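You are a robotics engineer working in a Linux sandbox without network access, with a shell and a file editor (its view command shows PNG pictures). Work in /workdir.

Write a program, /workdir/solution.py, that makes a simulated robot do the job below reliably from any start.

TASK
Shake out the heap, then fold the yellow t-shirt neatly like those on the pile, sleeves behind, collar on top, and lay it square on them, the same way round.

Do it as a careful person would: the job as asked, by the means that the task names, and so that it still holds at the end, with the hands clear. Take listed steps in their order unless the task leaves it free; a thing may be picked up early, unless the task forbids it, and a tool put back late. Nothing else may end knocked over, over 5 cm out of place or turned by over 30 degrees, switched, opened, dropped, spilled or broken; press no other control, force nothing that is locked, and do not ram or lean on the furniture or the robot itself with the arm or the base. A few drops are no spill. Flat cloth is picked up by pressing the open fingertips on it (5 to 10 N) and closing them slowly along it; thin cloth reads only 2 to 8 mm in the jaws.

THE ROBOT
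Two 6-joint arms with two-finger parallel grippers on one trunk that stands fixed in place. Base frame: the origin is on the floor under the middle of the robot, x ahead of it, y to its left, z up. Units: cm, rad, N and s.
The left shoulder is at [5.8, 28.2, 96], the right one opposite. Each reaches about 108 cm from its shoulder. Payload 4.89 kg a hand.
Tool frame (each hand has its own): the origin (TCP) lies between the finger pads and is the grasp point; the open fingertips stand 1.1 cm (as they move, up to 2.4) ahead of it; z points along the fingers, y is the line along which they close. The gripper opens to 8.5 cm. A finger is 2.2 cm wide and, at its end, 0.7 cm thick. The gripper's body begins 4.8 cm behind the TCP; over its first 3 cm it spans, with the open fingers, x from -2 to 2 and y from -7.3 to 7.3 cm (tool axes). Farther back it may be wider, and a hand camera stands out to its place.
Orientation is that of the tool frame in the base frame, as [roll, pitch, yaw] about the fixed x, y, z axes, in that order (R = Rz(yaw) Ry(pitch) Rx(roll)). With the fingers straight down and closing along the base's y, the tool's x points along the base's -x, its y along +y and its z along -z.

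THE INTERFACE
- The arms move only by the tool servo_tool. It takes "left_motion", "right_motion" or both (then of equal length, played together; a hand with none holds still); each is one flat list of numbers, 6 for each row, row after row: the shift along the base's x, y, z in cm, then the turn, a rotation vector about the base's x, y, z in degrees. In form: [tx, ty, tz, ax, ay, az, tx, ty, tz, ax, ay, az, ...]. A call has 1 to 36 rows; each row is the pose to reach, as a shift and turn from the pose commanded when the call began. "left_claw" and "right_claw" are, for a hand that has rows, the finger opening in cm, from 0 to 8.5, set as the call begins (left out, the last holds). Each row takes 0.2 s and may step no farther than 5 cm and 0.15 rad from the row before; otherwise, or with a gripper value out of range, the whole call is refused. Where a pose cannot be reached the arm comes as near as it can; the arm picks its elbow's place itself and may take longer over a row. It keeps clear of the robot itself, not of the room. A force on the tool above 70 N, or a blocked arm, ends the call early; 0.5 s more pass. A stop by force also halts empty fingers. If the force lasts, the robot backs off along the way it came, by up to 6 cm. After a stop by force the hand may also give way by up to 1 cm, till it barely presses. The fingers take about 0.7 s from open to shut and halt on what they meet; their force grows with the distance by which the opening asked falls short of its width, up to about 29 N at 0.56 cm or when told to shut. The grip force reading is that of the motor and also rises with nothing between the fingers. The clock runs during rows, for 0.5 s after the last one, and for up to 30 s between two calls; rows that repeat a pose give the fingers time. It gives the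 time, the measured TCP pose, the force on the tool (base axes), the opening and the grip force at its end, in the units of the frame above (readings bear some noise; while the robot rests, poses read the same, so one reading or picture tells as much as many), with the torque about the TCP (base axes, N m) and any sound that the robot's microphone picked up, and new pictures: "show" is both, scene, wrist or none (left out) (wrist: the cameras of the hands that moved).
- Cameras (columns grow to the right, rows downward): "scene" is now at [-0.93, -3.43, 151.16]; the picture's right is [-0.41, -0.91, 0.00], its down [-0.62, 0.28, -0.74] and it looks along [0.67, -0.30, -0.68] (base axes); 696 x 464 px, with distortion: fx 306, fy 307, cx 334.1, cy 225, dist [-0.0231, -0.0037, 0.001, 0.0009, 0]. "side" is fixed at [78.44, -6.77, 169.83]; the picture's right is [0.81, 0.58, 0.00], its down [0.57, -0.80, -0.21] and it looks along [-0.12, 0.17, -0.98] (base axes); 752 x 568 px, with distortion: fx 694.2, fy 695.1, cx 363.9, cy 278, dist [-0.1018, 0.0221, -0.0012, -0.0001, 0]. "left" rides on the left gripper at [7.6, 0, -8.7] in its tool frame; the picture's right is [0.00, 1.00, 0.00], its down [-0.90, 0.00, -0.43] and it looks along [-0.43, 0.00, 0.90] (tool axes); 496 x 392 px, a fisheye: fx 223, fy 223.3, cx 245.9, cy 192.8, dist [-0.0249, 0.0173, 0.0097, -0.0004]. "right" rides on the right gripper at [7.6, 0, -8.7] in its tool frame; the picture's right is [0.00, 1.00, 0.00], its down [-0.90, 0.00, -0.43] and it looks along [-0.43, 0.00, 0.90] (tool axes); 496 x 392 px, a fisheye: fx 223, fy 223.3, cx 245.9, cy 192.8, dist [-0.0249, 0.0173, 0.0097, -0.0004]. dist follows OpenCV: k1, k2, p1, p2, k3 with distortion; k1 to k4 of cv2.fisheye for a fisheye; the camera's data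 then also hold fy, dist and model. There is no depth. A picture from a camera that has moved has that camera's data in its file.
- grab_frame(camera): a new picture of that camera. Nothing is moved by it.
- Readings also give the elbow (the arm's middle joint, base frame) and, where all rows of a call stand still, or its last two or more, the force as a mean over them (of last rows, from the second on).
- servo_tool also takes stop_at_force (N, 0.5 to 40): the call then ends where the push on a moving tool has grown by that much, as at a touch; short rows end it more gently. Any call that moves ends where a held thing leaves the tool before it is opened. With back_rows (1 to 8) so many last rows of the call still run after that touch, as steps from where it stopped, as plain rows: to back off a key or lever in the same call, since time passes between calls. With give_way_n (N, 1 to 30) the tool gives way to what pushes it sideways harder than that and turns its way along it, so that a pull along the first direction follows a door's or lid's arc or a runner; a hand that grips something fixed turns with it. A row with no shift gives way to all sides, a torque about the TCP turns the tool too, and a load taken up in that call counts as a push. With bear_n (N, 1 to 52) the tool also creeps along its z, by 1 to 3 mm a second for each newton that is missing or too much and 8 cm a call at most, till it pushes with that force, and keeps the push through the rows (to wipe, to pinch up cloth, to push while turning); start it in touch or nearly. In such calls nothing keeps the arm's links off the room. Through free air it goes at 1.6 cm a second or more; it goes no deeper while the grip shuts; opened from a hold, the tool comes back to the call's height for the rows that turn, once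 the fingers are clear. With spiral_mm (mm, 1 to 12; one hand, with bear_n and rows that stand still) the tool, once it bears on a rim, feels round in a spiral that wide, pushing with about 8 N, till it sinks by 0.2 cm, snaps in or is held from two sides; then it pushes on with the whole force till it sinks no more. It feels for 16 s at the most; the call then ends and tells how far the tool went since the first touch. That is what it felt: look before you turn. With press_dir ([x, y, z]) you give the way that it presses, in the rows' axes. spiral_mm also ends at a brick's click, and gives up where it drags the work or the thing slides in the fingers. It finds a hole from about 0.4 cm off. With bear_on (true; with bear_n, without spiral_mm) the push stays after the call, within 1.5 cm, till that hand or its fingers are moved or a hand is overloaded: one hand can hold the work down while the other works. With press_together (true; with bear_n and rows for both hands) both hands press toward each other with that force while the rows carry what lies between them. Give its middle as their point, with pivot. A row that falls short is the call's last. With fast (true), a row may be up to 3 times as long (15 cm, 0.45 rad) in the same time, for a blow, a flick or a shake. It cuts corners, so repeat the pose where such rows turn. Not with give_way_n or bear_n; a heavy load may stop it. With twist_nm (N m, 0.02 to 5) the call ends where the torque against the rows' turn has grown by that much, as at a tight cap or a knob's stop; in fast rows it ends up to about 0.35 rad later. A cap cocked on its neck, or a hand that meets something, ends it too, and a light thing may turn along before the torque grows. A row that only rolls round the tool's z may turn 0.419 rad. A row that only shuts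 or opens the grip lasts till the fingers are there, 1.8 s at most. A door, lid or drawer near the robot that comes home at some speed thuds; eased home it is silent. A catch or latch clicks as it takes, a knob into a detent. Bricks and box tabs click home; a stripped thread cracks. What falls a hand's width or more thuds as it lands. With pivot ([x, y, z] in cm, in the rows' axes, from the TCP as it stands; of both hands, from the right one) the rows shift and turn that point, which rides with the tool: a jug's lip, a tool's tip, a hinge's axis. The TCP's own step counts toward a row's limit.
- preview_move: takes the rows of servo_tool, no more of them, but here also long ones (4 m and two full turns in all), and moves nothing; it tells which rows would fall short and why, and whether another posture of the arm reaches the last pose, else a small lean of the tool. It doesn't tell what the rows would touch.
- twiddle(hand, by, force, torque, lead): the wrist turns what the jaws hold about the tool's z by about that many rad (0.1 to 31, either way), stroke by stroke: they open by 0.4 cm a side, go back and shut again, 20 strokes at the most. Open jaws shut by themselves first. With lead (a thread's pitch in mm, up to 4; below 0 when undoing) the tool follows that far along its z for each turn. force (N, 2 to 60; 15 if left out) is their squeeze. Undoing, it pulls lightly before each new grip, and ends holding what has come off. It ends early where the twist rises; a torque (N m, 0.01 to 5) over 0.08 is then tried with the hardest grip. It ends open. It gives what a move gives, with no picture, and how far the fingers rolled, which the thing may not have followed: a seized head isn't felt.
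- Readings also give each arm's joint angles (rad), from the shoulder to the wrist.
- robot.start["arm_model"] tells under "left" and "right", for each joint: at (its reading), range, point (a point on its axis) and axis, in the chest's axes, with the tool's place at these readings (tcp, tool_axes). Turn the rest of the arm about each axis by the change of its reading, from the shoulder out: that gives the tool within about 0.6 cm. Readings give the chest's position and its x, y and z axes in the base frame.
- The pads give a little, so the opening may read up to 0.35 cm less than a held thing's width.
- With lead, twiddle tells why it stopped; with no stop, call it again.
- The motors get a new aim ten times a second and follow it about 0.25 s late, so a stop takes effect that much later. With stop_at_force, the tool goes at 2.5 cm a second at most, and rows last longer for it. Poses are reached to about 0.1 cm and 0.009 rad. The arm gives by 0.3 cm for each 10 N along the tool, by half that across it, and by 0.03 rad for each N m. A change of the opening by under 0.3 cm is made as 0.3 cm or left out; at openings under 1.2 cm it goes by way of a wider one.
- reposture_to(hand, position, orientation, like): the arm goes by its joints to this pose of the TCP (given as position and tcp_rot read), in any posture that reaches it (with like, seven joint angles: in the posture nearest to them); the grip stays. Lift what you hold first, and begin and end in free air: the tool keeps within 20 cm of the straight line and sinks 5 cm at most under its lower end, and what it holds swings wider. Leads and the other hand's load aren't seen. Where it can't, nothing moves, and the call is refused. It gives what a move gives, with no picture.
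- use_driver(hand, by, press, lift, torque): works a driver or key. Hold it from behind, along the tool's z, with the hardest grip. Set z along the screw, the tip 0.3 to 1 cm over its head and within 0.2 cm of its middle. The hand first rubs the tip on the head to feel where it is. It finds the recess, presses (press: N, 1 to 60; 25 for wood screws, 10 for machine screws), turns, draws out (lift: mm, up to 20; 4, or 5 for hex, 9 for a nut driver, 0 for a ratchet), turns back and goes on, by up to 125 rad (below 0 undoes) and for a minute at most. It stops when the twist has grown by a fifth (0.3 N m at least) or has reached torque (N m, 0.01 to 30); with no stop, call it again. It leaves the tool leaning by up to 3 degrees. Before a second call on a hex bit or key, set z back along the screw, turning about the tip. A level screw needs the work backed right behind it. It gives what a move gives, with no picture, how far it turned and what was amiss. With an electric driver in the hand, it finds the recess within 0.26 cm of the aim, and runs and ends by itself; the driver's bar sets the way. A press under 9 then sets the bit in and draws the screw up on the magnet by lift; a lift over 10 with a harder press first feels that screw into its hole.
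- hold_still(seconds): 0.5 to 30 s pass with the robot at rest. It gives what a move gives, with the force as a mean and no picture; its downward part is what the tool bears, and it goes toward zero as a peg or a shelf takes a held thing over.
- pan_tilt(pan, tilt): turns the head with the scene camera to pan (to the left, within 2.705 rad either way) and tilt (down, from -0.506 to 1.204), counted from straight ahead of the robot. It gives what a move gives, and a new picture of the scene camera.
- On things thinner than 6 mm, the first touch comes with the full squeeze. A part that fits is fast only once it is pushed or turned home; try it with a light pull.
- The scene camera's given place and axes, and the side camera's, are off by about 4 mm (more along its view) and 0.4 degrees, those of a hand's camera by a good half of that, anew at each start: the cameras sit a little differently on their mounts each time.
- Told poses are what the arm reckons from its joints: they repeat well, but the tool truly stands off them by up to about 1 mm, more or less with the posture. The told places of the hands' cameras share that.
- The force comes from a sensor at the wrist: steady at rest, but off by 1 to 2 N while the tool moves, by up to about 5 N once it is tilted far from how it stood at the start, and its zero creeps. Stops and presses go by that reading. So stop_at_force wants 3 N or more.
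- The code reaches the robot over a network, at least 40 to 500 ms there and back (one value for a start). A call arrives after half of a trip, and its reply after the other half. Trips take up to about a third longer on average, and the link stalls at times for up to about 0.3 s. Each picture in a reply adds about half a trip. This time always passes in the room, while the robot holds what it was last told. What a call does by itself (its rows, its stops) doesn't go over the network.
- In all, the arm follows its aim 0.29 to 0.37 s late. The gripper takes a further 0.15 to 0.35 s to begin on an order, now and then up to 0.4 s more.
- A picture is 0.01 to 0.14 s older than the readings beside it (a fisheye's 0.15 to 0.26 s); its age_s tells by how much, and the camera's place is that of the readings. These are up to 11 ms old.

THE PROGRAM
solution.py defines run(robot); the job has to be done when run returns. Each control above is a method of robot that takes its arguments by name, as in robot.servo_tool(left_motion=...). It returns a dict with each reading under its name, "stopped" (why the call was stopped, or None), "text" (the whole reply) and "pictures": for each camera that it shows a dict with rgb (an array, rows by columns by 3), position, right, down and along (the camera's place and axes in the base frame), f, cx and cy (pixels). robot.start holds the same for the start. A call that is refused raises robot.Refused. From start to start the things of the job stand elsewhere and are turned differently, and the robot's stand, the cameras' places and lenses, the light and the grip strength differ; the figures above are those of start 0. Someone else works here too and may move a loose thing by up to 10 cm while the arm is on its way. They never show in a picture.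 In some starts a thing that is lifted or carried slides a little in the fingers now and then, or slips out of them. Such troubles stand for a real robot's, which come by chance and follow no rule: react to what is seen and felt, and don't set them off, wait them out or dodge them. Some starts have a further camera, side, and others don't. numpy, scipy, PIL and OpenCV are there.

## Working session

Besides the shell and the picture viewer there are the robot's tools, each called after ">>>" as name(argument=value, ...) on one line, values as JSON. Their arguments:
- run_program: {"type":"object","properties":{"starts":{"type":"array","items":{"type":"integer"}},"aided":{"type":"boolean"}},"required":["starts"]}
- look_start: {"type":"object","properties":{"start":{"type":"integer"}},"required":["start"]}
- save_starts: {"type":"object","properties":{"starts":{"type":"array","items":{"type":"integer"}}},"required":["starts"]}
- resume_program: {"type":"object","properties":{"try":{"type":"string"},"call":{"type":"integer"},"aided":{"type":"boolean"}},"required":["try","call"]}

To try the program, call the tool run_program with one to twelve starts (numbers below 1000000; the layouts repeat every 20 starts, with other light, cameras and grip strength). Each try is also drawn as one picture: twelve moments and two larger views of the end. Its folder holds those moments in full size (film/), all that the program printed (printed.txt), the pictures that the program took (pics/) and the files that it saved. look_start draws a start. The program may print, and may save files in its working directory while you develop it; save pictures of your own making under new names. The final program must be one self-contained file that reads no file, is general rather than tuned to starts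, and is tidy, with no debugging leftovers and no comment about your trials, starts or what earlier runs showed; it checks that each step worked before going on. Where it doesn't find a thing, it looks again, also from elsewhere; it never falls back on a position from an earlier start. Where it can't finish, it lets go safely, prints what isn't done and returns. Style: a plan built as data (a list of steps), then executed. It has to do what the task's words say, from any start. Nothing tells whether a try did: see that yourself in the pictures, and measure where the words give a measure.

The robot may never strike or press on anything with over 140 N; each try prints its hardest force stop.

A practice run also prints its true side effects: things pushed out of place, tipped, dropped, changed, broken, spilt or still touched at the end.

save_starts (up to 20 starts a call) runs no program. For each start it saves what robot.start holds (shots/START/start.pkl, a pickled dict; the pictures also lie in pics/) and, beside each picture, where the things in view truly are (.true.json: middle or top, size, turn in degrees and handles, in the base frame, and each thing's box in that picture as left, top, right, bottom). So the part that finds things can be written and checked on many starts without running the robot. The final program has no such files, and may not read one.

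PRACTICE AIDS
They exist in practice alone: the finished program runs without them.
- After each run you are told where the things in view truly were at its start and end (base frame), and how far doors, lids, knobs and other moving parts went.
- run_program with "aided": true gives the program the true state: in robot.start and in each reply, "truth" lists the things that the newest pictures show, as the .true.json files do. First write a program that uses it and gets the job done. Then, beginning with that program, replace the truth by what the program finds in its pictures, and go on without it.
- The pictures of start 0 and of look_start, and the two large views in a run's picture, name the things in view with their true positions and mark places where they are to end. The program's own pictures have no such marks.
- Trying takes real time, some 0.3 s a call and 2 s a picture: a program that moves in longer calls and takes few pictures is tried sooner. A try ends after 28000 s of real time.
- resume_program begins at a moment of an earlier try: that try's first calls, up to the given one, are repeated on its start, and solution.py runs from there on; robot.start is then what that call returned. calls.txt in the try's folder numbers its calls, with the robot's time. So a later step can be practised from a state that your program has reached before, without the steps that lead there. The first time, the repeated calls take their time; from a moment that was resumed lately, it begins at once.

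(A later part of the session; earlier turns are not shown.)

View /workdir/tmp/all_scene.png

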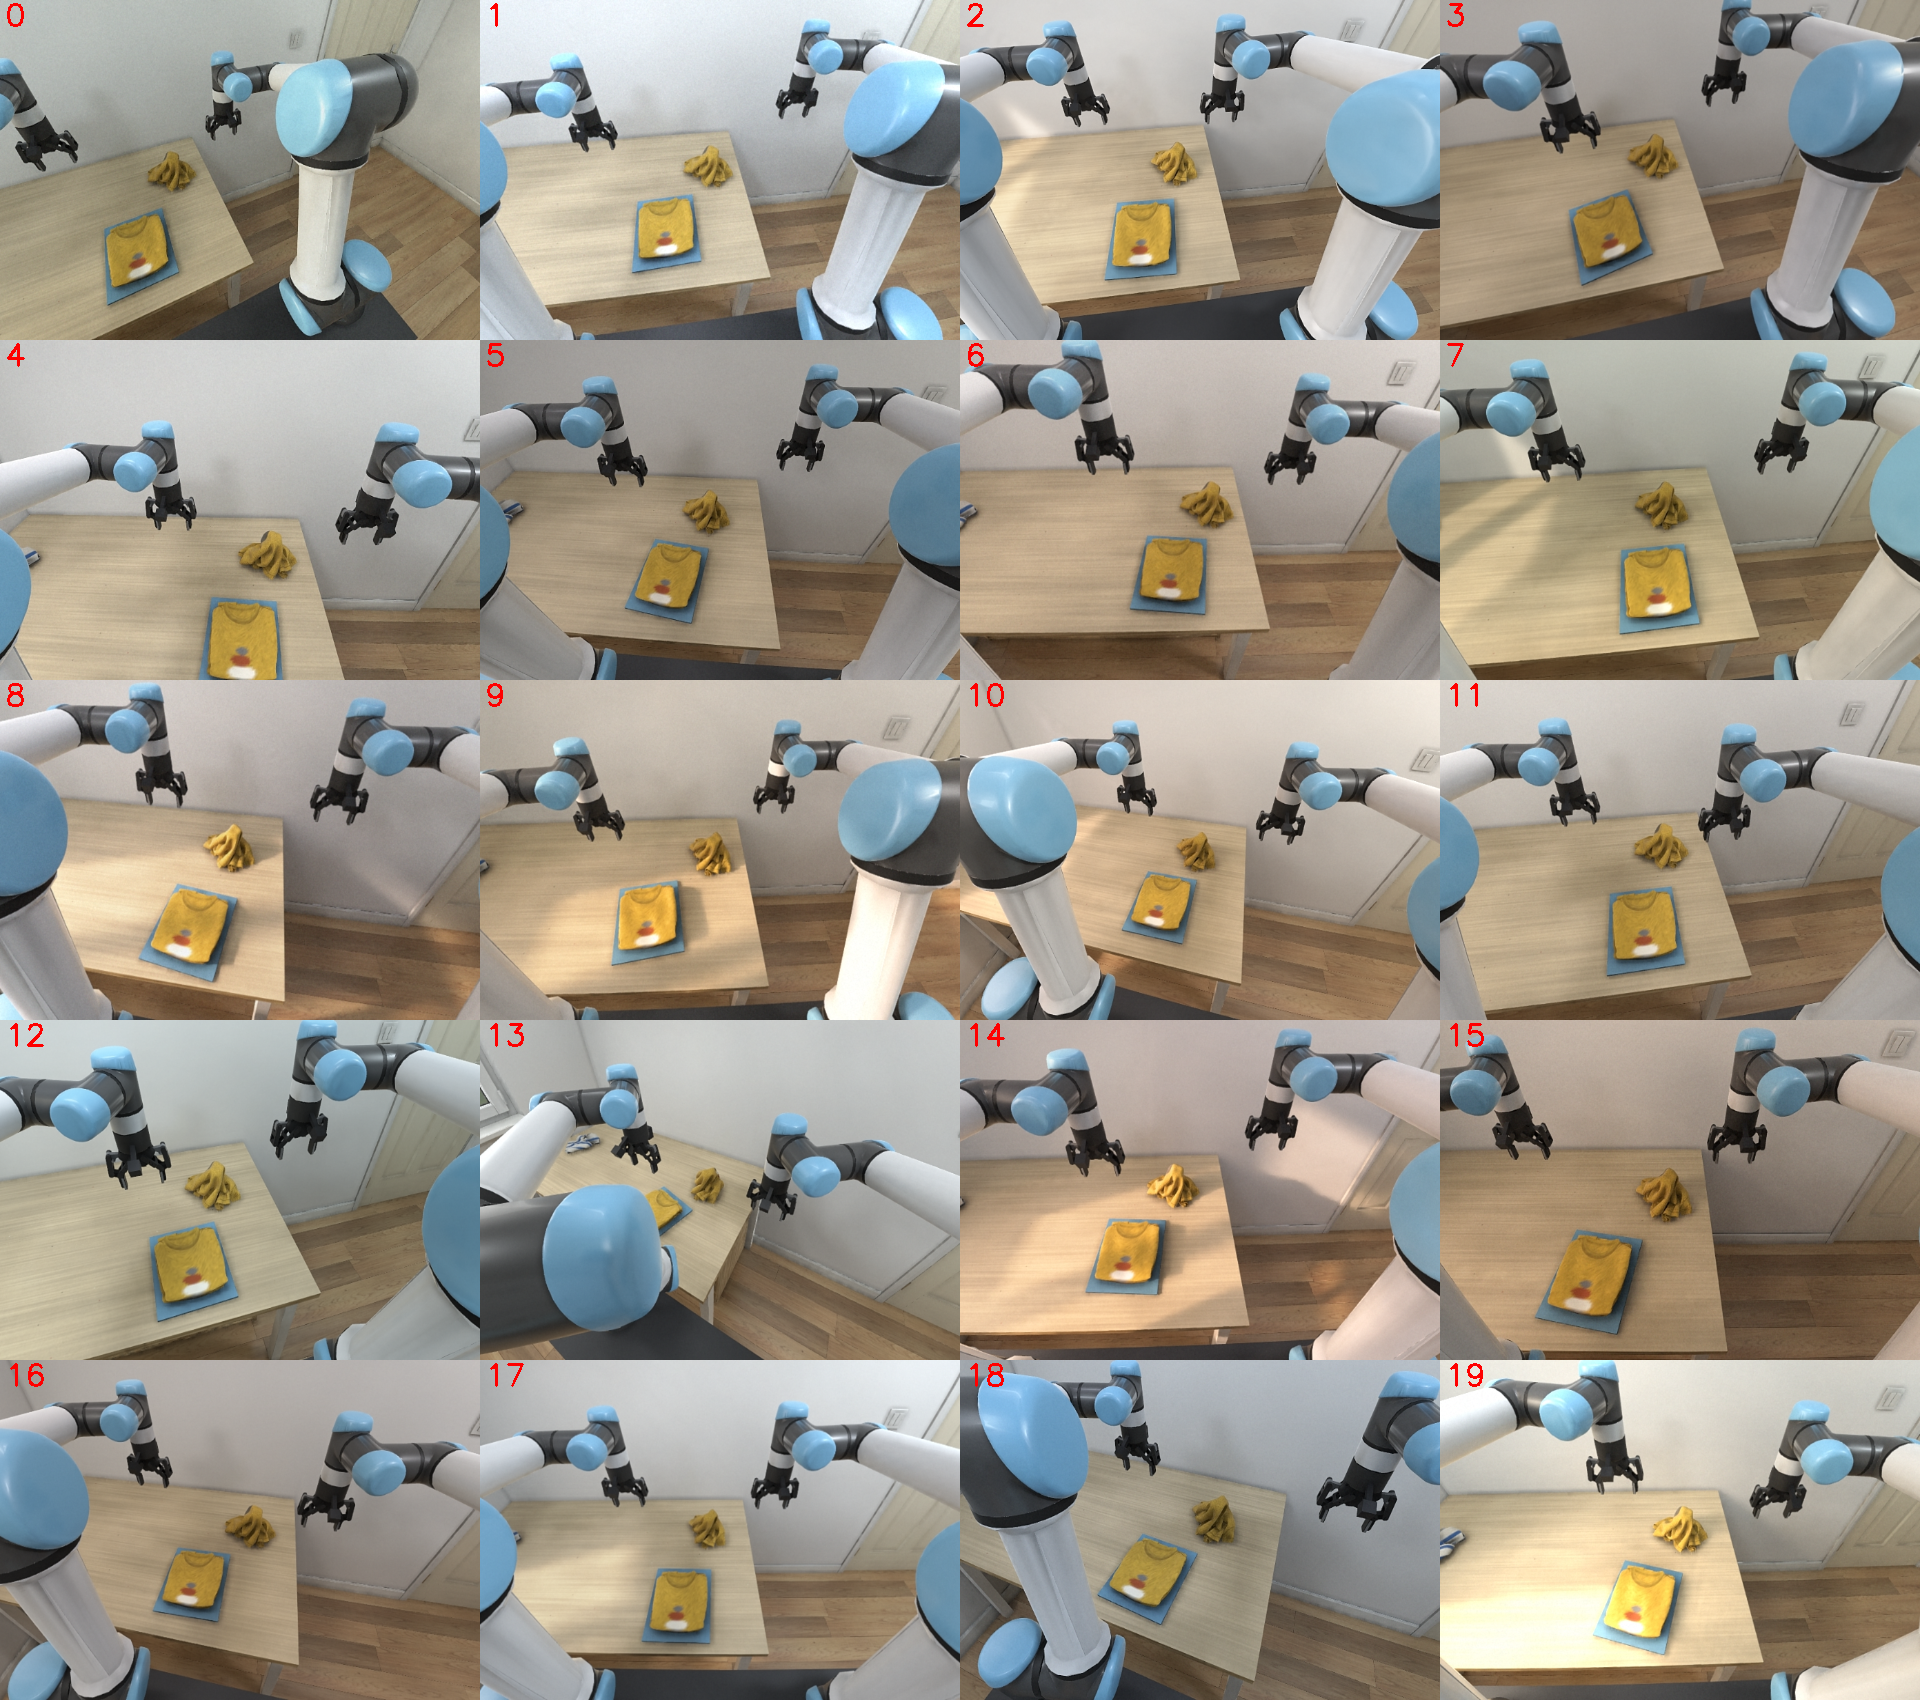

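View /workdir/tmp/all_side.png

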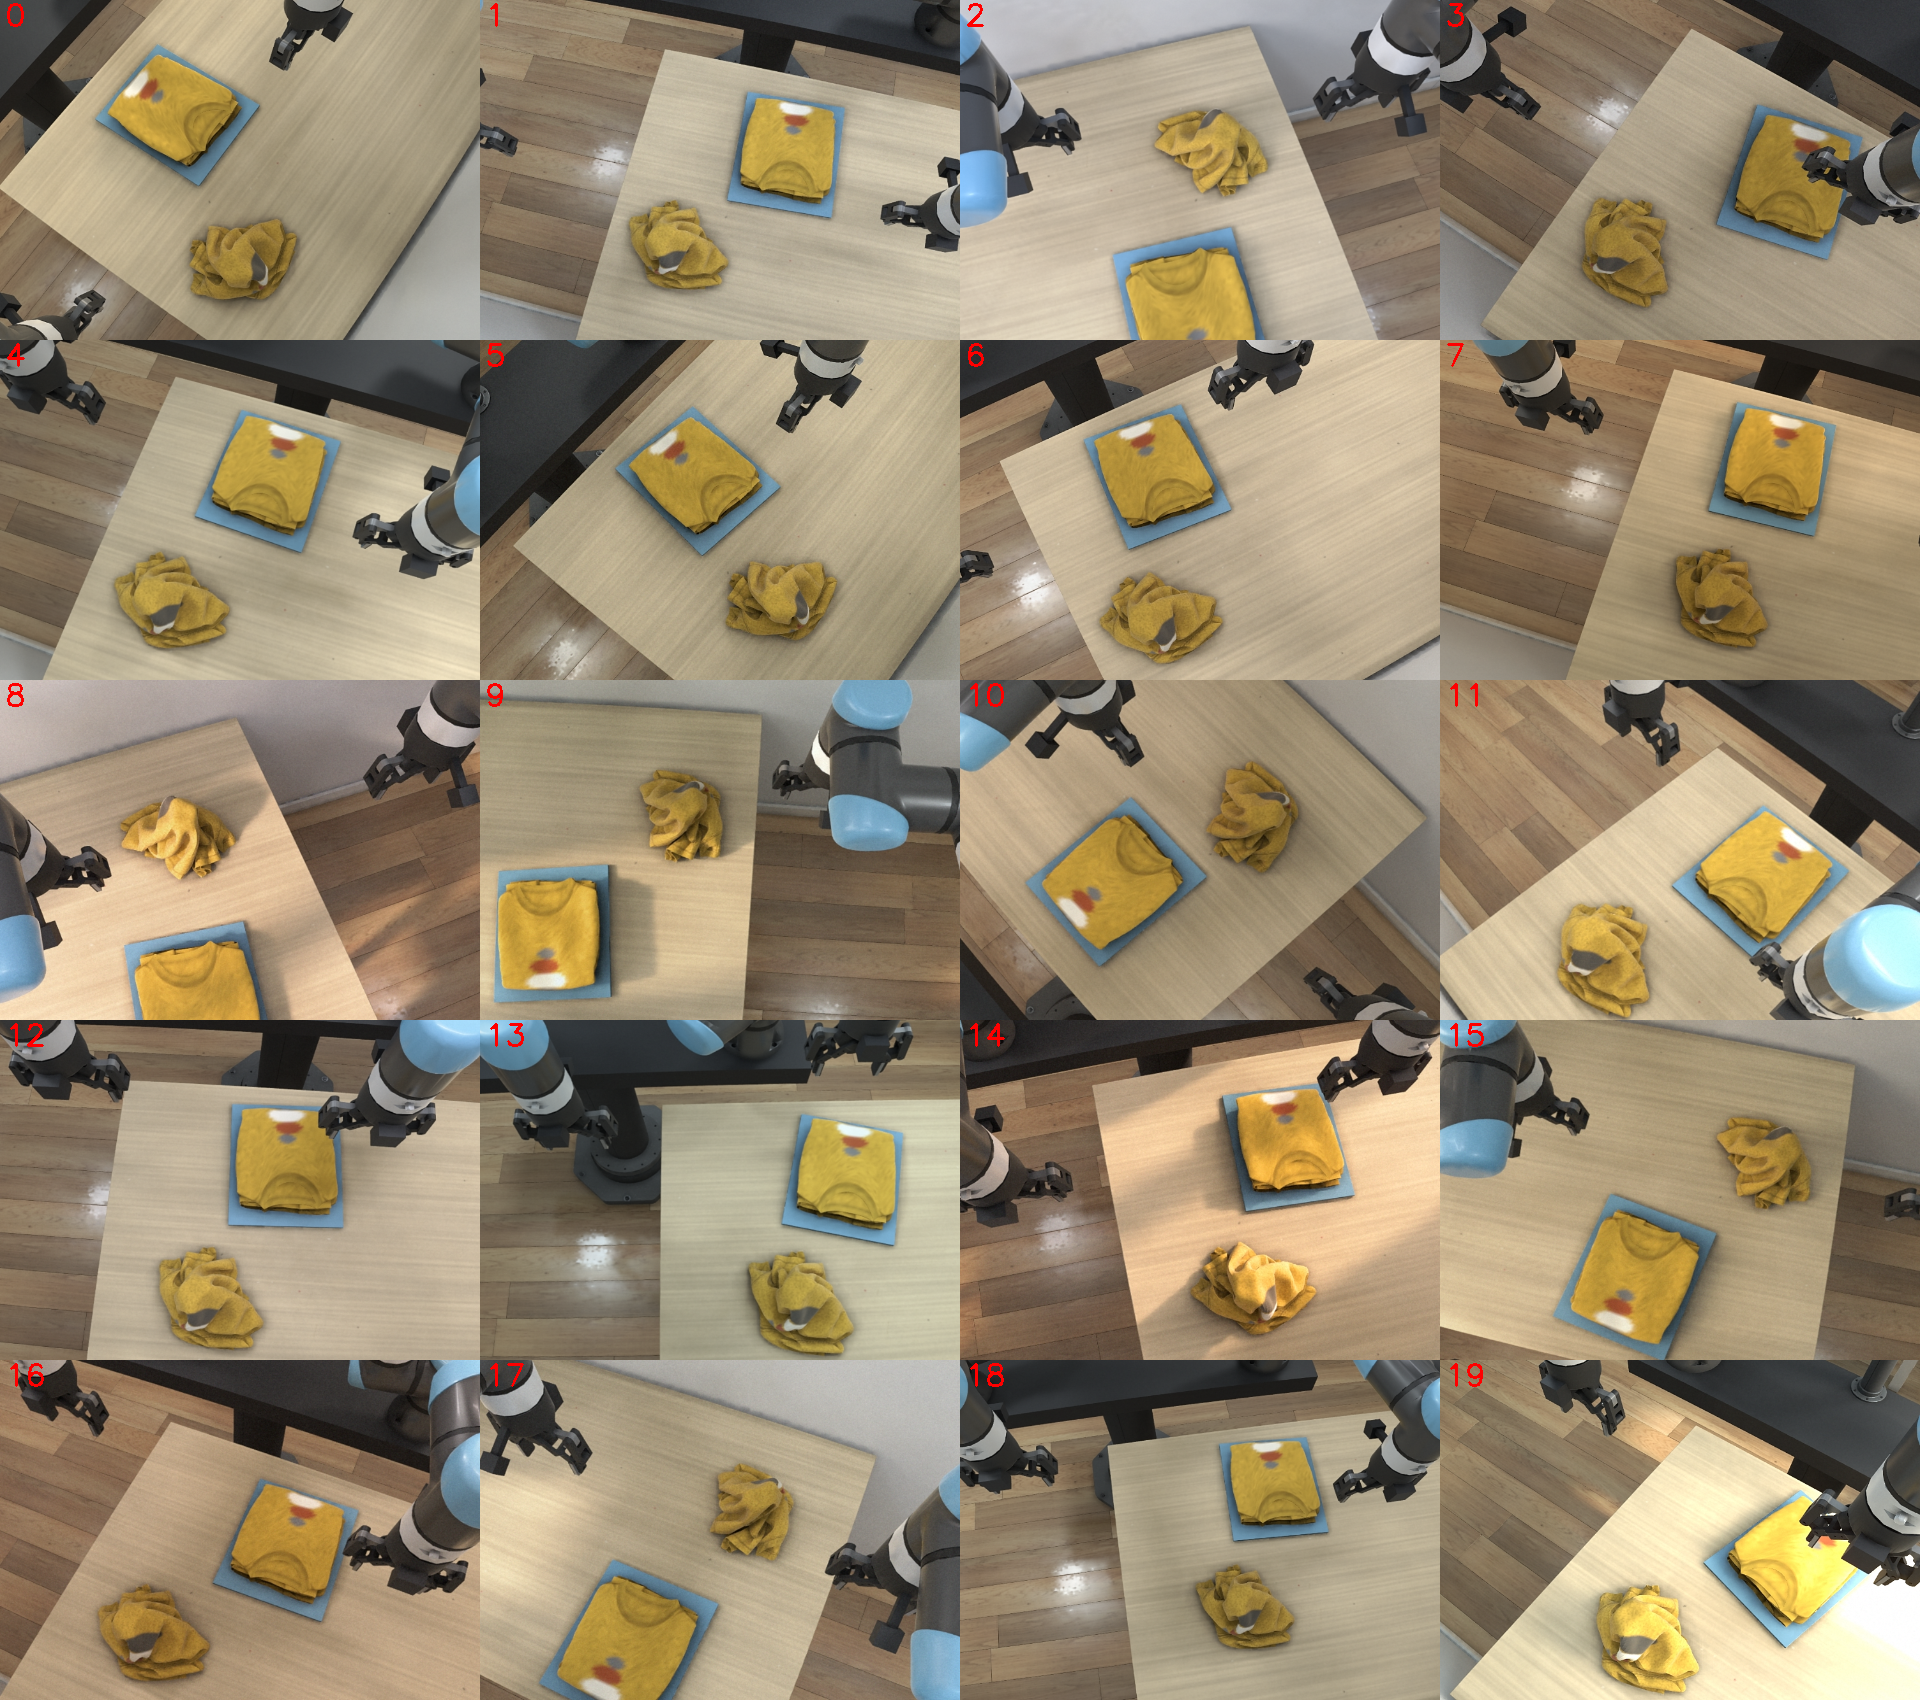

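```bash
cd /workdir; python3 -c "
import json
for s in range(20):
    T={}
    for cam in ['scene','side','left','right']:
        t=json.load(open(f'shots/{s}/pics/000_{cam}.true.json'))
        for th in t['things']:
            T[(th['name'],tuple(th.get('centre',th.get('top',[]))))]=th
    print('==',s)
    for k,th in T.items():
        print('  ',{a:b for a,b in th.items() if a not in ('box','corners','own_corners','tilt','neck')})
"
```

```text
== 0
   {'name': 'yellow t-shirt', 'centre': [81.3, -6.7, 77.5], 'top_z': 87.1, 'lies_open': 0.18}
   {'name': 'folded yellow t-shirt', 'centre': [48.5, 13.2, 77.9], 'size': [21.5, 24.4, 2.1], 'yaw': -88.0, 'foot_top_z': [76.9, 78.9]}
   {'name': 'folded yellow t-shirt', 'centre': [49.4, 13.7, 75.8], 'size': [21.5, 24.4, 2.1], 'yaw': -90.0, 'foot_top_z': [74.6, 77.0]}
   {'name': 'shirt board', 'centre': [49.0, 13.5, 74.4], 'size': [24.0, 29.0, 0.8], 'yaw': -89.0, 'foot_top_z': [74.0, 74.8]}
== 1
   {'name': 'yellow t-shirt', 'centre': [77.6, -9.1, 77.5], 'top_z': 87.1, 'lies_open': 0.18}
   {'name': 'folded yellow t-shirt', 'centre': [48.2, 10.4, 77.9], 'size': [21.5, 24.4, 2.1], 'yaw': -86.0, 'foot_top_z': [76.9, 78.9]}
   {'name': 'folded yellow t-shirt', 'centre': [49.4, 11.2, 75.8], 'size': [21.5, 24.4, 2.1], 'yaw': -89.0, 'foot_top_z': [74.6, 77.0]}
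   {'name': 'shirt board', 'centre': [48.8, 10.8, 74.4], 'size': [24.0, 29.0, 0.8], 'yaw': -87.0, 'foot_top_z': [74.0, 74.8]}
== 2
   {'name': 'yellow t-shirt', 'centre': [73.2, -1.3, 77.5], 'top_z': 87.1, 'lies_open': 0.18}
   {'name': 'folded yellow t-shirt', 'centre': [40.3, 12.3, 77.9], 'size': [21.5, 24.4, 2.1], 'yaw': -90.0, 'foot_top_z': [76.9, 78.9]}
   {'name': 'folded yellow t-shirt', 'centre': [41.2, 12.5, 75.8], 'size': [21.5, 24.4, 2.1], 'yaw': -93.0, 'foot_top_z': [74.6, 77.0]}
   {'name': 'shirt board', 'centre': [40.9, 12.5, 74.4], 'size': [24.0, 29.0, 0.8], 'yaw': -92.0, 'foot_top_z': [74.0, 74.8]}
== 3
   {'name': 'yellow t-shirt', 'centre': [78.9, -8.8, 77.5], 'top_z': 87.1, 'lies_open': 0.18}
   {'name': 'folded yellow t-shirt', 'centre': [47.0, 12.0, 77.9], 'size': [21.5, 24.4, 2.1], 'yaw': -76.0, 'foot_top_z': [76.9, 78.9]}
   {'name': 'folded yellow t-shirt', 'centre': [48.0, 13.2, 75.8], 'size': [21.5, 24.4, 2.1], 'yaw': -78.0, 'foot_top_z': [74.6, 77.0]}
   {'name': 'shirt board', 'centre': [47.4, 12.4, 74.4], 'size': [24.0, 29.0, 0.8], 'yaw': -77.0, 'foot_top_z': [74.0, 74.8]}
== 4
   {'name': 'yellow t-shirt', 'centre': [75.6, -11.3, 77.5], 'top_z': 87.1, 'lies_open': 0.18}
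   {'name': 'folded yellow t-shirt', 'centre': [41.1, -0.7, 77.9], 'size': [21.5, 24.4, 2.1], 'yaw': -91.0, 'foot_top_z': [76.9, 78.9]}
   {'name': 'folded yellow t-shirt', 'centre': [42.0, -0.4, 75.8], 'size': [21.5, 24.4, 2.1], 'yaw': -94.0, 'foot_top_z': [74.6, 77.0]}
   {'name': 'shirt board', 'centre': [41.7, -0.4, 74.4], 'size': [24.0, 29.0, 0.8], 'yaw': -92.0, 'foot_top_z': [74.0, 74.8]}
== 5
   {'name': 'yellow t-shirt', 'centre': [75.1, 7.2, 77.5], 'top_z': 87.1, 'lies_open': 0.18}
   {'name': 'folded yellow t-shirt', 'centre': [42.8, 18.3, 77.9], 'size': [21.5, 24.4, 2.1], 'yaw': -97.0, 'foot_top_z': [76.9, 78.9]}
   {'name': 'folded yellow t-shirt', 'centre': [43.7, 18.0, 75.8], 'size': [21.5, 24.4, 2.1], 'yaw': -99.0, 'foot_top_z': [74.6, 77.0]}
   {'name': 'shirt board', 'centre': [43.4, 18.5, 74.4], 'size': [24.0, 29.0, 0.8], 'yaw': -98.0, 'foot_top_z': [74.0, 74.8]}
== 6
   {'name': 'yellow t-shirt', 'centre': [82.2, -8.9, 77.5], 'top_z': 87.1, 'lies_open': 0.18}
   {'name': 'folded yellow t-shirt', 'centre': [51.4, 5.1, 77.9], 'size': [21.5, 24.4, 2.1], 'yaw': -94.0, 'foot_top_z': [76.9, 78.9]}
   {'name': 'folded yellow t-shirt', 'centre': [52.3, 5.1, 75.8], 'size': [21.5, 24.4, 2.1], 'yaw': -96.0, 'foot_top_z': [74.6, 77.0]}
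   {'name': 'shirt board', 'centre': [52.0, 5.3, 74.4], 'size': [24.0, 29.0, 0.8], 'yaw': -95.0, 'foot_top_z': [74.0, 74.8]}
== 7
   {'name': 'yellow t-shirt', 'centre': [80.1, -4.8, 77.5], 'top_z': 87.1, 'lies_open': 0.18}
   {'name': 'folded yellow t-shirt', 'centre': [45.7, -0.7, 77.9], 'size': [21.5, 24.4, 2.1], 'yaw': -87.0, 'foot_top_z': [76.9, 78.9]}
   {'name': 'folded yellow t-shirt', 'centre': [46.7, -0.1, 75.8], 'size': [21.5, 24.4, 2.1], 'yaw': -90.0, 'foot_top_z': [74.6, 77.0]}
   {'name': 'shirt board', 'centre': [46.3, -0.4, 74.4], 'size': [24.0, 29.0, 0.8], 'yaw': -88.0, 'foot_top_z': [74.0, 74.8]}
== 8
   {'name': 'yellow t-shirt', 'centre': [80.8, 13.4, 77.5], 'top_z': 87.1, 'lies_open': 0.18}
   {'name': 'folded yellow t-shirt', 'centre': [44.1, 20.6, 77.9], 'size': [21.5, 24.4, 2.1], 'yaw': -96.0, 'foot_top_z': [76.9, 78.9]}
   {'name': 'folded yellow t-shirt', 'centre': [45.0, 20.3, 75.8], 'size': [21.5, 24.4, 2.1], 'yaw': -99.0, 'foot_top_z': [74.6, 77.0]}
   {'name': 'shirt board', 'centre': [44.6, 20.8, 74.4], 'size': [24.0, 29.0, 0.8], 'yaw': -97.0, 'foot_top_z': [74.0, 74.8]}
== 9
   {'name': 'yellow t-shirt', 'centre': [75.0, -4.1, 77.5], 'top_z': 87.1, 'lies_open': 0.18}
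   {'name': 'folded yellow t-shirt', 'centre': [45.1, 20.3, 77.9], 'size': [21.5, 24.4, 2.1], 'yaw': -80.0, 'foot_top_z': [76.9, 78.9]}
   {'name': 'folded yellow t-shirt', 'centre': [46.3, 21.5, 75.8], 'size': [21.5, 24.4, 2.1], 'yaw': -83.0, 'foot_top_z': [74.6, 77.0]}
   {'name': 'shirt board', 'centre': [45.6, 20.6, 74.4], 'size': [24.0, 29.0, 0.8], 'yaw': -81.0, 'foot_top_z': [74.0, 74.8]}
== 10
   {'name': 'yellow t-shirt', 'centre': [80.1, 15.3, 77.5], 'top_z': 87.1, 'lies_open': 0.18}
   {'name': 'folded yellow t-shirt', 'centre': [48.8, 23.6, 77.9], 'size': [21.5, 24.4, 2.1], 'yaw': -89.0, 'foot_top_z': [76.9, 78.9]}
   {'name': 'folded yellow t-shirt', 'centre': [49.7, 24.0, 75.8], 'size': [21.5, 24.4, 2.1], 'yaw': -91.0, 'foot_top_z': [74.6, 77.0]}
   {'name': 'shirt board', 'centre': [49.4, 23.9, 74.4], 'size': [24.0, 29.0, 0.8], 'yaw': -90.0, 'foot_top_z': [74.0, 74.8]}
== 11
   {'name': 'yellow t-shirt', 'centre': [81.6, -7.7, 77.5], 'top_z': 87.1, 'lies_open': 0.18}
   {'name': 'folded yellow t-shirt', 'centre': [46.3, 1.7, 77.9], 'size': [21.5, 24.4, 2.1], 'yaw': -88.0, 'foot_top_z': [76.9, 78.9]}
   {'name': 'folded yellow t-shirt', 'centre': [47.2, 2.2, 75.8], 'size': [21.5, 24.4, 2.1], 'yaw': -90.0, 'foot_top_z': [74.6, 77.0]}
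   {'name': 'shirt board', 'centre': [46.8, 1.9, 74.4], 'size': [24.0, 29.0, 0.8], 'yaw': -89.0, 'foot_top_z': [74.0, 74.8]}
== 12
   {'name': 'yellow t-shirt', 'centre': [82.8, -17.0, 77.5], 'top_z': 87.1, 'lies_open': 0.18}
   {'name': 'folded yellow t-shirt', 'centre': [50.8, -2.9, 77.9], 'size': [21.5, 24.4, 2.1], 'yaw': -86.0, 'foot_top_z': [76.9, 78.9]}
   {'name': 'folded yellow t-shirt', 'centre': [51.8, -2.2, 75.8], 'size': [21.5, 24.4, 2.1], 'yaw': -89.0, 'foot_top_z': [74.6, 77.0]}
   {'name': 'shirt board', 'centre': [51.3, -2.6, 74.4], 'size': [24.0, 29.0, 0.8], 'yaw': -88.0, 'foot_top_z': [74.0, 74.8]}
== 13
   {'name': 'yellow t-shirt', 'centre': [72.0, 47.0, 77.5], 'top_z': 87.1, 'lies_open': 0.18}
   {'name': 'folded yellow t-shirt', 'centre': [42.5, 60.5, 77.9], 'size': [21.5, 24.4, 2.1], 'yaw': -103.0, 'foot_top_z': [76.9, 78.9]}
   {'name': 'folded yellow t-shirt', 'centre': [43.5, 60.3, 75.8], 'size': [21.5, 24.4, 2.1], 'yaw': -106.0, 'foot_top_z': [74.6, 77.0]}
   {'name': 'shirt board', 'centre': [43.1, 60.7, 74.4], 'size': [24.0, 29.0, 0.8], 'yaw': -104.0, 'foot_top_z': [74.0, 74.8]}
== 14
   {'name': 'yellow t-shirt', 'centre': [77.4, 4.4, 77.5], 'top_z': 87.1, 'lies_open': 0.18}
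   {'name': 'folded yellow t-shirt', 'centre': [46.2, 19.7, 77.9], 'size': [21.5, 24.4, 2.1], 'yaw': -92.0, 'foot_top_z': [76.9, 78.9]}
   {'name': 'folded yellow t-shirt', 'centre': [47.1, 19.8, 75.8], 'size': [21.5, 24.4, 2.1], 'yaw': -95.0, 'foot_top_z': [74.6, 77.0]}
   {'name': 'shirt board', 'centre': [46.8, 19.9, 74.4], 'size': [24.0, 29.0, 0.8], 'yaw': -93.0, 'foot_top_z': [74.0, 74.8]}
== 15
   {'name': 'yellow t-shirt', 'centre': [73.2, 2.1, 77.5], 'top_z': 87.1, 'lies_open': 0.18}
   {'name': 'folded yellow t-shirt', 'centre': [41.5, 23.4, 77.9], 'size': [21.5, 24.4, 2.1], 'yaw': -98.0, 'foot_top_z': [76.9, 78.9]}
   {'name': 'folded yellow t-shirt', 'centre': [42.5, 23.0, 75.8], 'size': [21.5, 24.4, 2.1], 'yaw': -101.0, 'foot_top_z': [74.6, 77.0]}
   {'name': 'shirt board', 'centre': [42.1, 23.6, 74.4], 'size': [24.0, 29.0, 0.8], 'yaw': -100.0, 'foot_top_z': [74.0, 74.8]}
== 16
   {'name': 'yellow t-shirt', 'centre': [79.7, 6.8, 77.5], 'top_z': 87.1, 'lies_open': 0.18}
   {'name': 'folded yellow t-shirt', 'centre': [48.7, 24.7, 77.9], 'size': [21.5, 24.4, 2.1], 'yaw': -87.0, 'foot_top_z': [76.9, 78.9]}
   {'name': 'folded yellow t-shirt', 'centre': [49.6, 25.3, 75.8], 'size': [21.5, 24.4, 2.1], 'yaw': -90.0, 'foot_top_z': [74.6, 77.0]}
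   {'name': 'shirt board', 'centre': [49.2, 25.0, 74.4], 'size': [24.0, 29.0, 0.8], 'yaw': -88.0, 'foot_top_z': [74.0, 74.8]}
== 17
   {'name': 'yellow t-shirt', 'centre': [77.1, 1.3, 77.5], 'top_z': 87.1, 'lies_open': 0.18}
   {'name': 'folded yellow t-shirt', 'centre': [39.3, 11.5, 77.9], 'size': [21.5, 24.4, 2.1], 'yaw': -90.0, 'foot_top_z': [76.9, 78.9]}
   {'name': 'folded yellow t-shirt', 'centre': [40.2, 11.9, 75.8], 'size': [21.5, 24.4, 2.1], 'yaw': -92.0, 'foot_top_z': [74.6, 77.0]}
   {'name': 'shirt board', 'centre': [39.9, 11.8, 74.4], 'size': [24.0, 29.0, 0.8], 'yaw': -91.0, 'foot_top_z': [74.0, 74.8]}
== 18
   {'name': 'yellow t-shirt', 'centre': [78.5, 21.9, 77.5], 'top_z': 87.1, 'lies_open': 0.18}
   {'name': 'folded yellow t-shirt', 'centre': [46.4, 35.6, 77.9], 'size': [21.5, 24.4, 2.1], 'yaw': -92.0, 'foot_top_z': [76.9, 78.9]}
   {'name': 'folded yellow t-shirt', 'centre': [47.3, 35.8, 75.8], 'size': [21.5, 24.4, 2.1], 'yaw': -95.0, 'foot_top_z': [74.6, 77.0]}
   {'name': 'shirt board', 'centre': [46.9, 35.9, 74.4], 'size': [24.0, 29.0, 0.8], 'yaw': -93.0, 'foot_top_z': [74.0, 74.8]}
== 19
   {'name': 'yellow t-shirt', 'centre': [73.0, -7.3, 77.5], 'top_z': 87.1, 'lies_open': 0.18}
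   {'name': 'folded yellow t-shirt', 'centre': [41.2, 8.0, 77.9], 'size': [21.5, 24.4, 2.1], 'yaw': -104.0, 'foot_top_z': [76.9, 78.9]}
   {'name': 'folded yellow t-shirt', 'centre': [42.2, 7.8, 75.8], 'size': [21.5, 24.4, 2.1], 'yaw': -106.0, 'foot_top_z': [74.6, 77.0]}
   {'name': 'shirt board', 'centre': [41.8, 8.1, 74.4], 'size': [24.0, 29.0, 0.8], 'yaw': -105.0, 'foot_top_z': [74.0, 74.8]}
```

```bash
cd /workdir; cat > cam.py <<'E'
import numpy as np, cv2
def project(p, pts):
    pts=np.asarray(pts,float); sh=pts.shape[:-1]
    d=pts.reshape(-1,3)-np.asarray(p['position'])
    x=d@np.asarray(p['right']); y=d@np.asarray(p['down']); z=d@np.asarray(p['along'])
    k=p.get('dist',[0]*5)
    if p.get('model')=='fisheye':
        r=np.hypot(x,y)+1e-9; th=np.arctan2(r,z); t2=th*th
        td=th*(1+t2*(k[0]+t2*(k[1]+t2*(k[2]+t2*k[3]))))
        u,v=x/r*td,y/r*td; ok=th<1.25
    else:
        ok=z>1; z=np.maximum(z,1); a,b=x/z,y/z; r2=a*a+b*b
        ok&=r2<2.5
        g=1+r2*(k[0]+r2*(k[1]+r2*k[4]))
        u=a*g+2*k[2]*a*b+k[3]*(r2+2*a*a); v=b*g+k[2]*(r2+2*b*b)+2*k[3]*a*b
    uv=np.stack([u*p['f']+p['cx'],v*p.get('fy',p['f'])+p['cy']],-1)
    uv[~ok]=-1e4
    return uv.reshape(sh+(2,))
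def ortho(p,z,x0,x1,y0,y1,s):
    xs=np.arange(x1,x0,-1/s); ys=np.arange(y1,y0,-1/s)
    X,Y=np.meshgrid(xs,ys,indexing='ij')
    uv=project(p,np.stack([X,Y,np.full_like(X,z)],-1)).astype(np.float32)
    return cv2.remap(p['rgb'],uv[...,0],uv[...,1],cv2.INTER_CUBIC)
E
python3 -c "
import pickle,cv2,numpy as np
from cam import *
ims=[]
for s in [0,5,9,12,13,18]:
    d=pickle.load(open(f'shots/{s}/start.pkl','rb'))
    im=ortho(d['pictures']['scene'],74,10,130,-50,150,4)[:,:,::-1].copy()
    for x in range(20,130,20): cv2.line(im,(0,(130-x)*4),(800,(130-x)*4),(0,0,255),1); cv2.putText(im,str(x),(0,(130-x)*4),0,.5,(0,0,255))
    for y in range(-40,150,20): cv2.line(im,((150-y)*4,0),((150-y)*4,480),(0,0,255),1); cv2.putText(im,str(y),((150-y)*4,12),0,.5,(0,0,255))
    ims.append(im)
cv2.imwrite('tmp/a.png',np.vstack([np.hstack(ims[i*2:i*2+2]) for i in range(3)]))
d=pickle.load(open(f'shots/12/start.pkl','rb'))
a=ortho(d['pictures']['side'],78.9,32,70,-22,16,20)
d=pickle.load(open(f'shots/7/start.pkl','rb'))
b=ortho(d['pictures']['side'],78.9,27,65,-20,18,20)
cv2.imwrite('tmp/b.png',np.hstack([a,b])[:,:,::-1])
"
```

```text
(no output)
```

View /workdir/tmp/a.png

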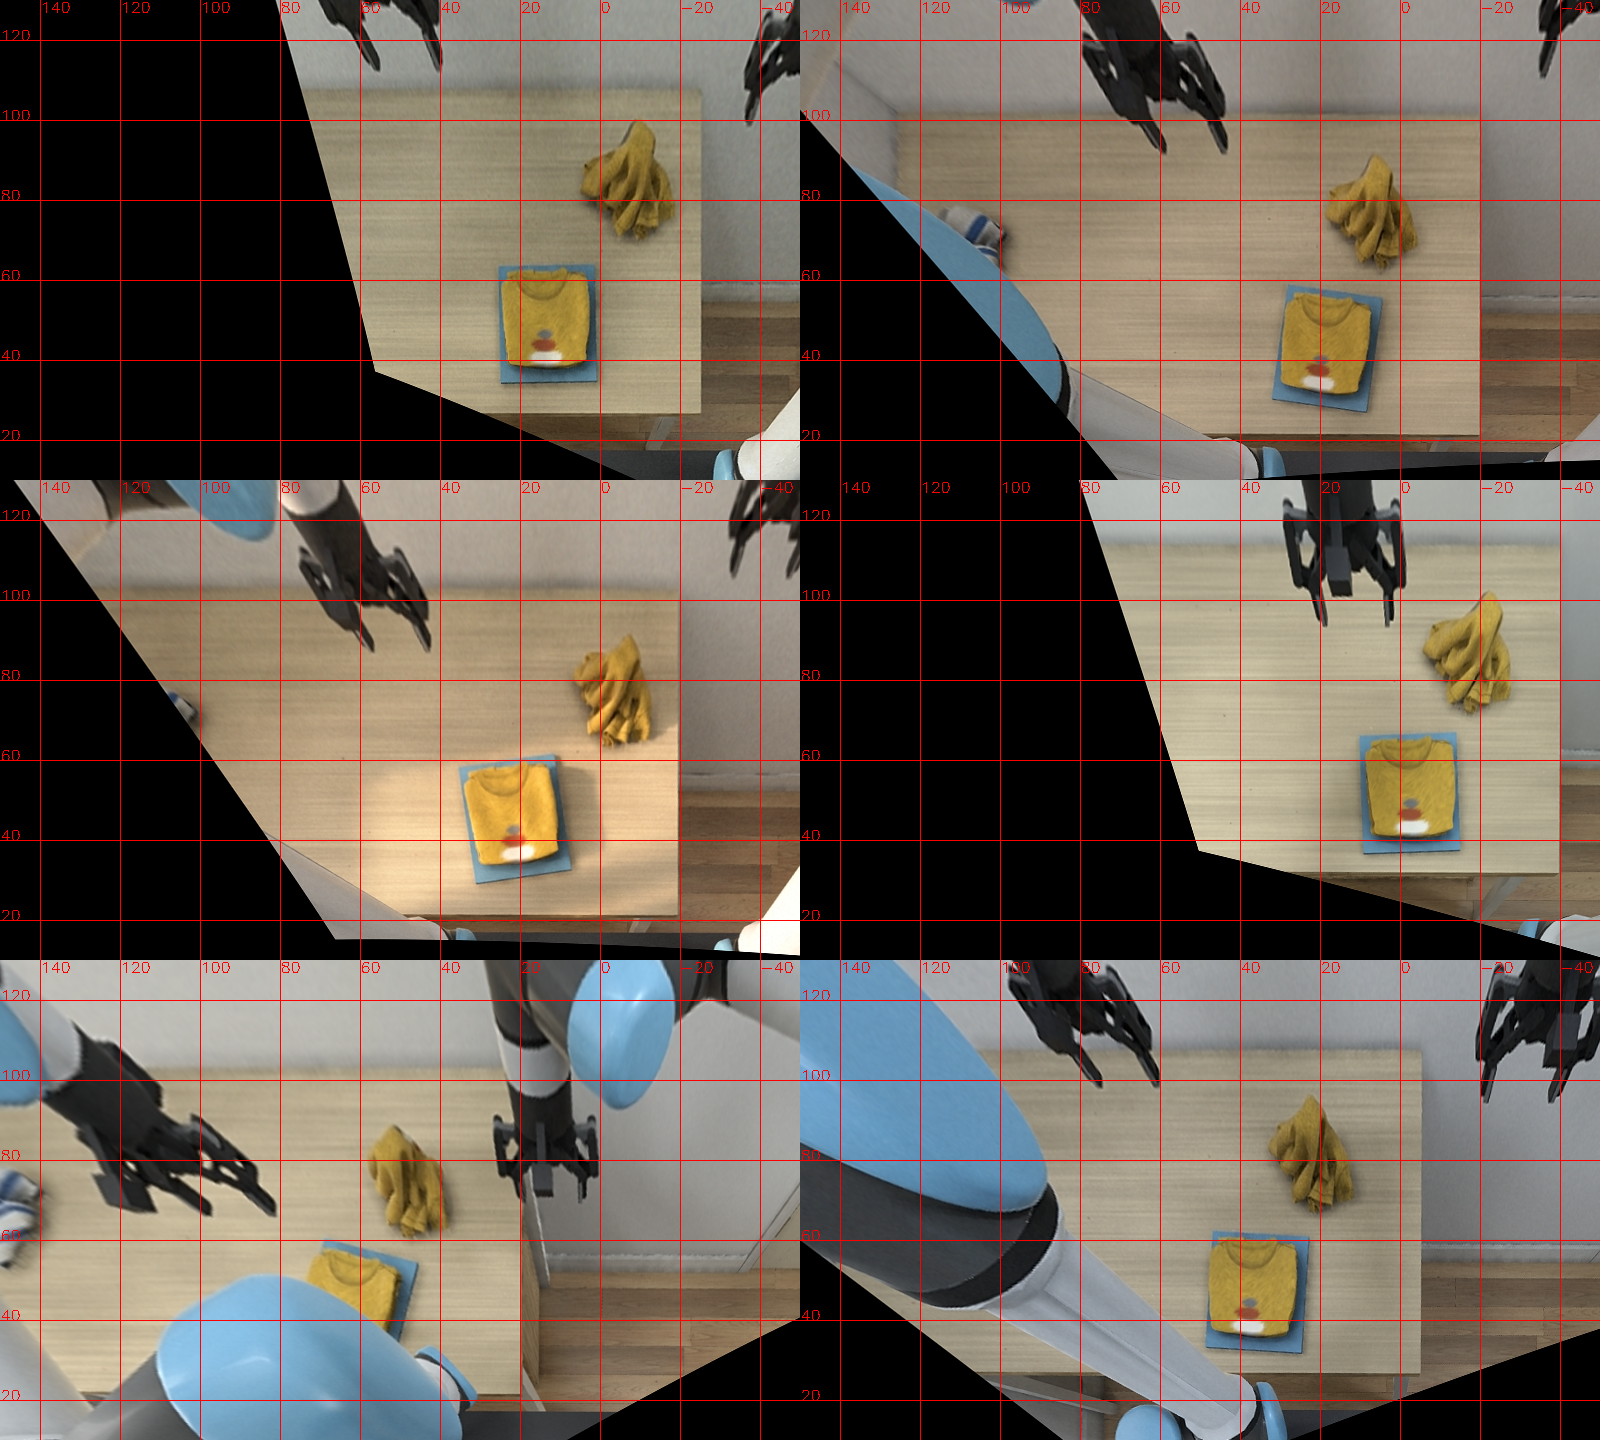

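View /workdir/tmp/b.png

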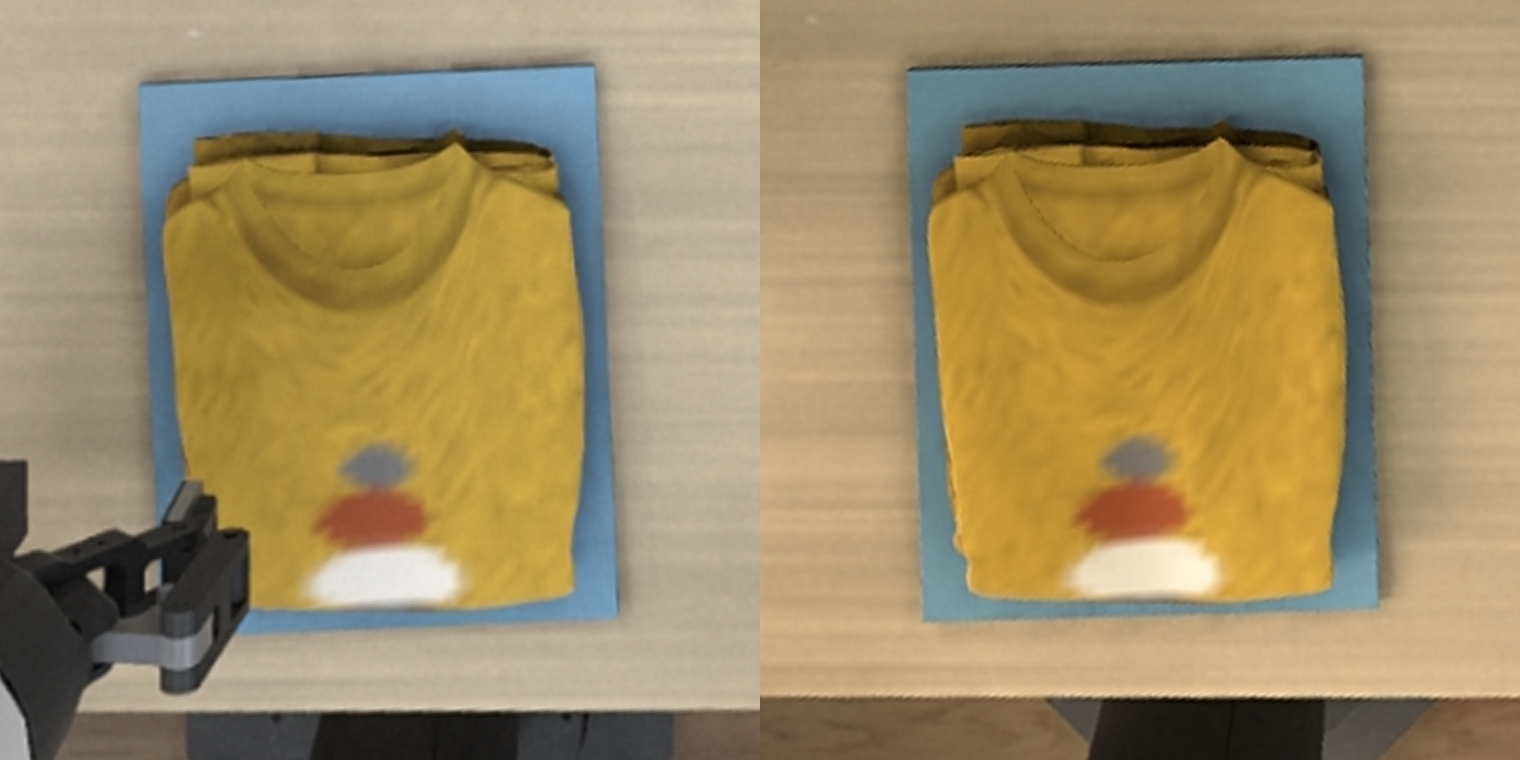

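```bash
cd /workdir; cat > solution.py <<'E'
import numpy as np, time, os, sys
from scipy.spatial.transform import Rotation as Rot
def run(robot):
    print(os.getcwd(), os.listdir('.'), [m for m in dir(robot) if not m.startswith('_')])
    st={'r':robot.start}
    def pose(h):
        r=st['r']; return np.array(r[h+'_position']), Rot.from_euler('xyz',r[h+'_tcp_rot'])
    def go(h,p,R=None,step=4.5,**kw):
        p0,R0=pose(h); d=np.array(p)-p0; rv=(R*R0.inv()).as_rotvec() if R is not None else np.zeros(3)
        n=int(max(1,np.ceil(np.linalg.norm(d)/step),np.ceil(np.linalg.norm(rv)/0.14)))
        rows=[]
        for i in range(1,n+1): rows+=list(d*i/n)+list(np.degrees(rv)*i/n)
        t=time.time()
        r=robot.servo_tool(**{h+'_motion':[float(v) for v in rows]},**kw); st['r']=r
        print('wall',round(time.time()-t,1),'t',r['t'],r['stopped'],r[h+'_position'],r[h+'_ft_force'],r[h+'_width'],r[h+'_grasp_force'])
        return r
    T=[t for t in robot.start['truth'] if t['name']=='yellow t-shirt'][0] if isinstance(robot.start['truth'],list) else None
    print(robot.start['truth'])
    c=T['centre']
    go('right',[c[0],c[1],100])
    go('right',[c[0],c[1],79],stop_at_force=6)
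    r=go('right',pose('right')[0],right_claw=0,show='wrist')
    print(r['text'])
    go('right',[c[0],c[1],110],show='scene')
    R=Rot.from_euler('y',-60,degrees=True)*pose('right')[1]
    r=go('right',[78,-5,140],R,show='both')
    print(r['truth'])
    t=time.time(); r=robot.hold_still(seconds=2); print('hold',time.time()-t, r['text'])
    t=time.time(); r=robot.pan_tilt(pan=0,tilt=0.5); print('pt',time.time()-t,r['t'])
    t=time.time(); r=robot.grab_frame(camera='side'); print('grab',time.time()-t,r.keys())
E
```

```text
(no output)
```

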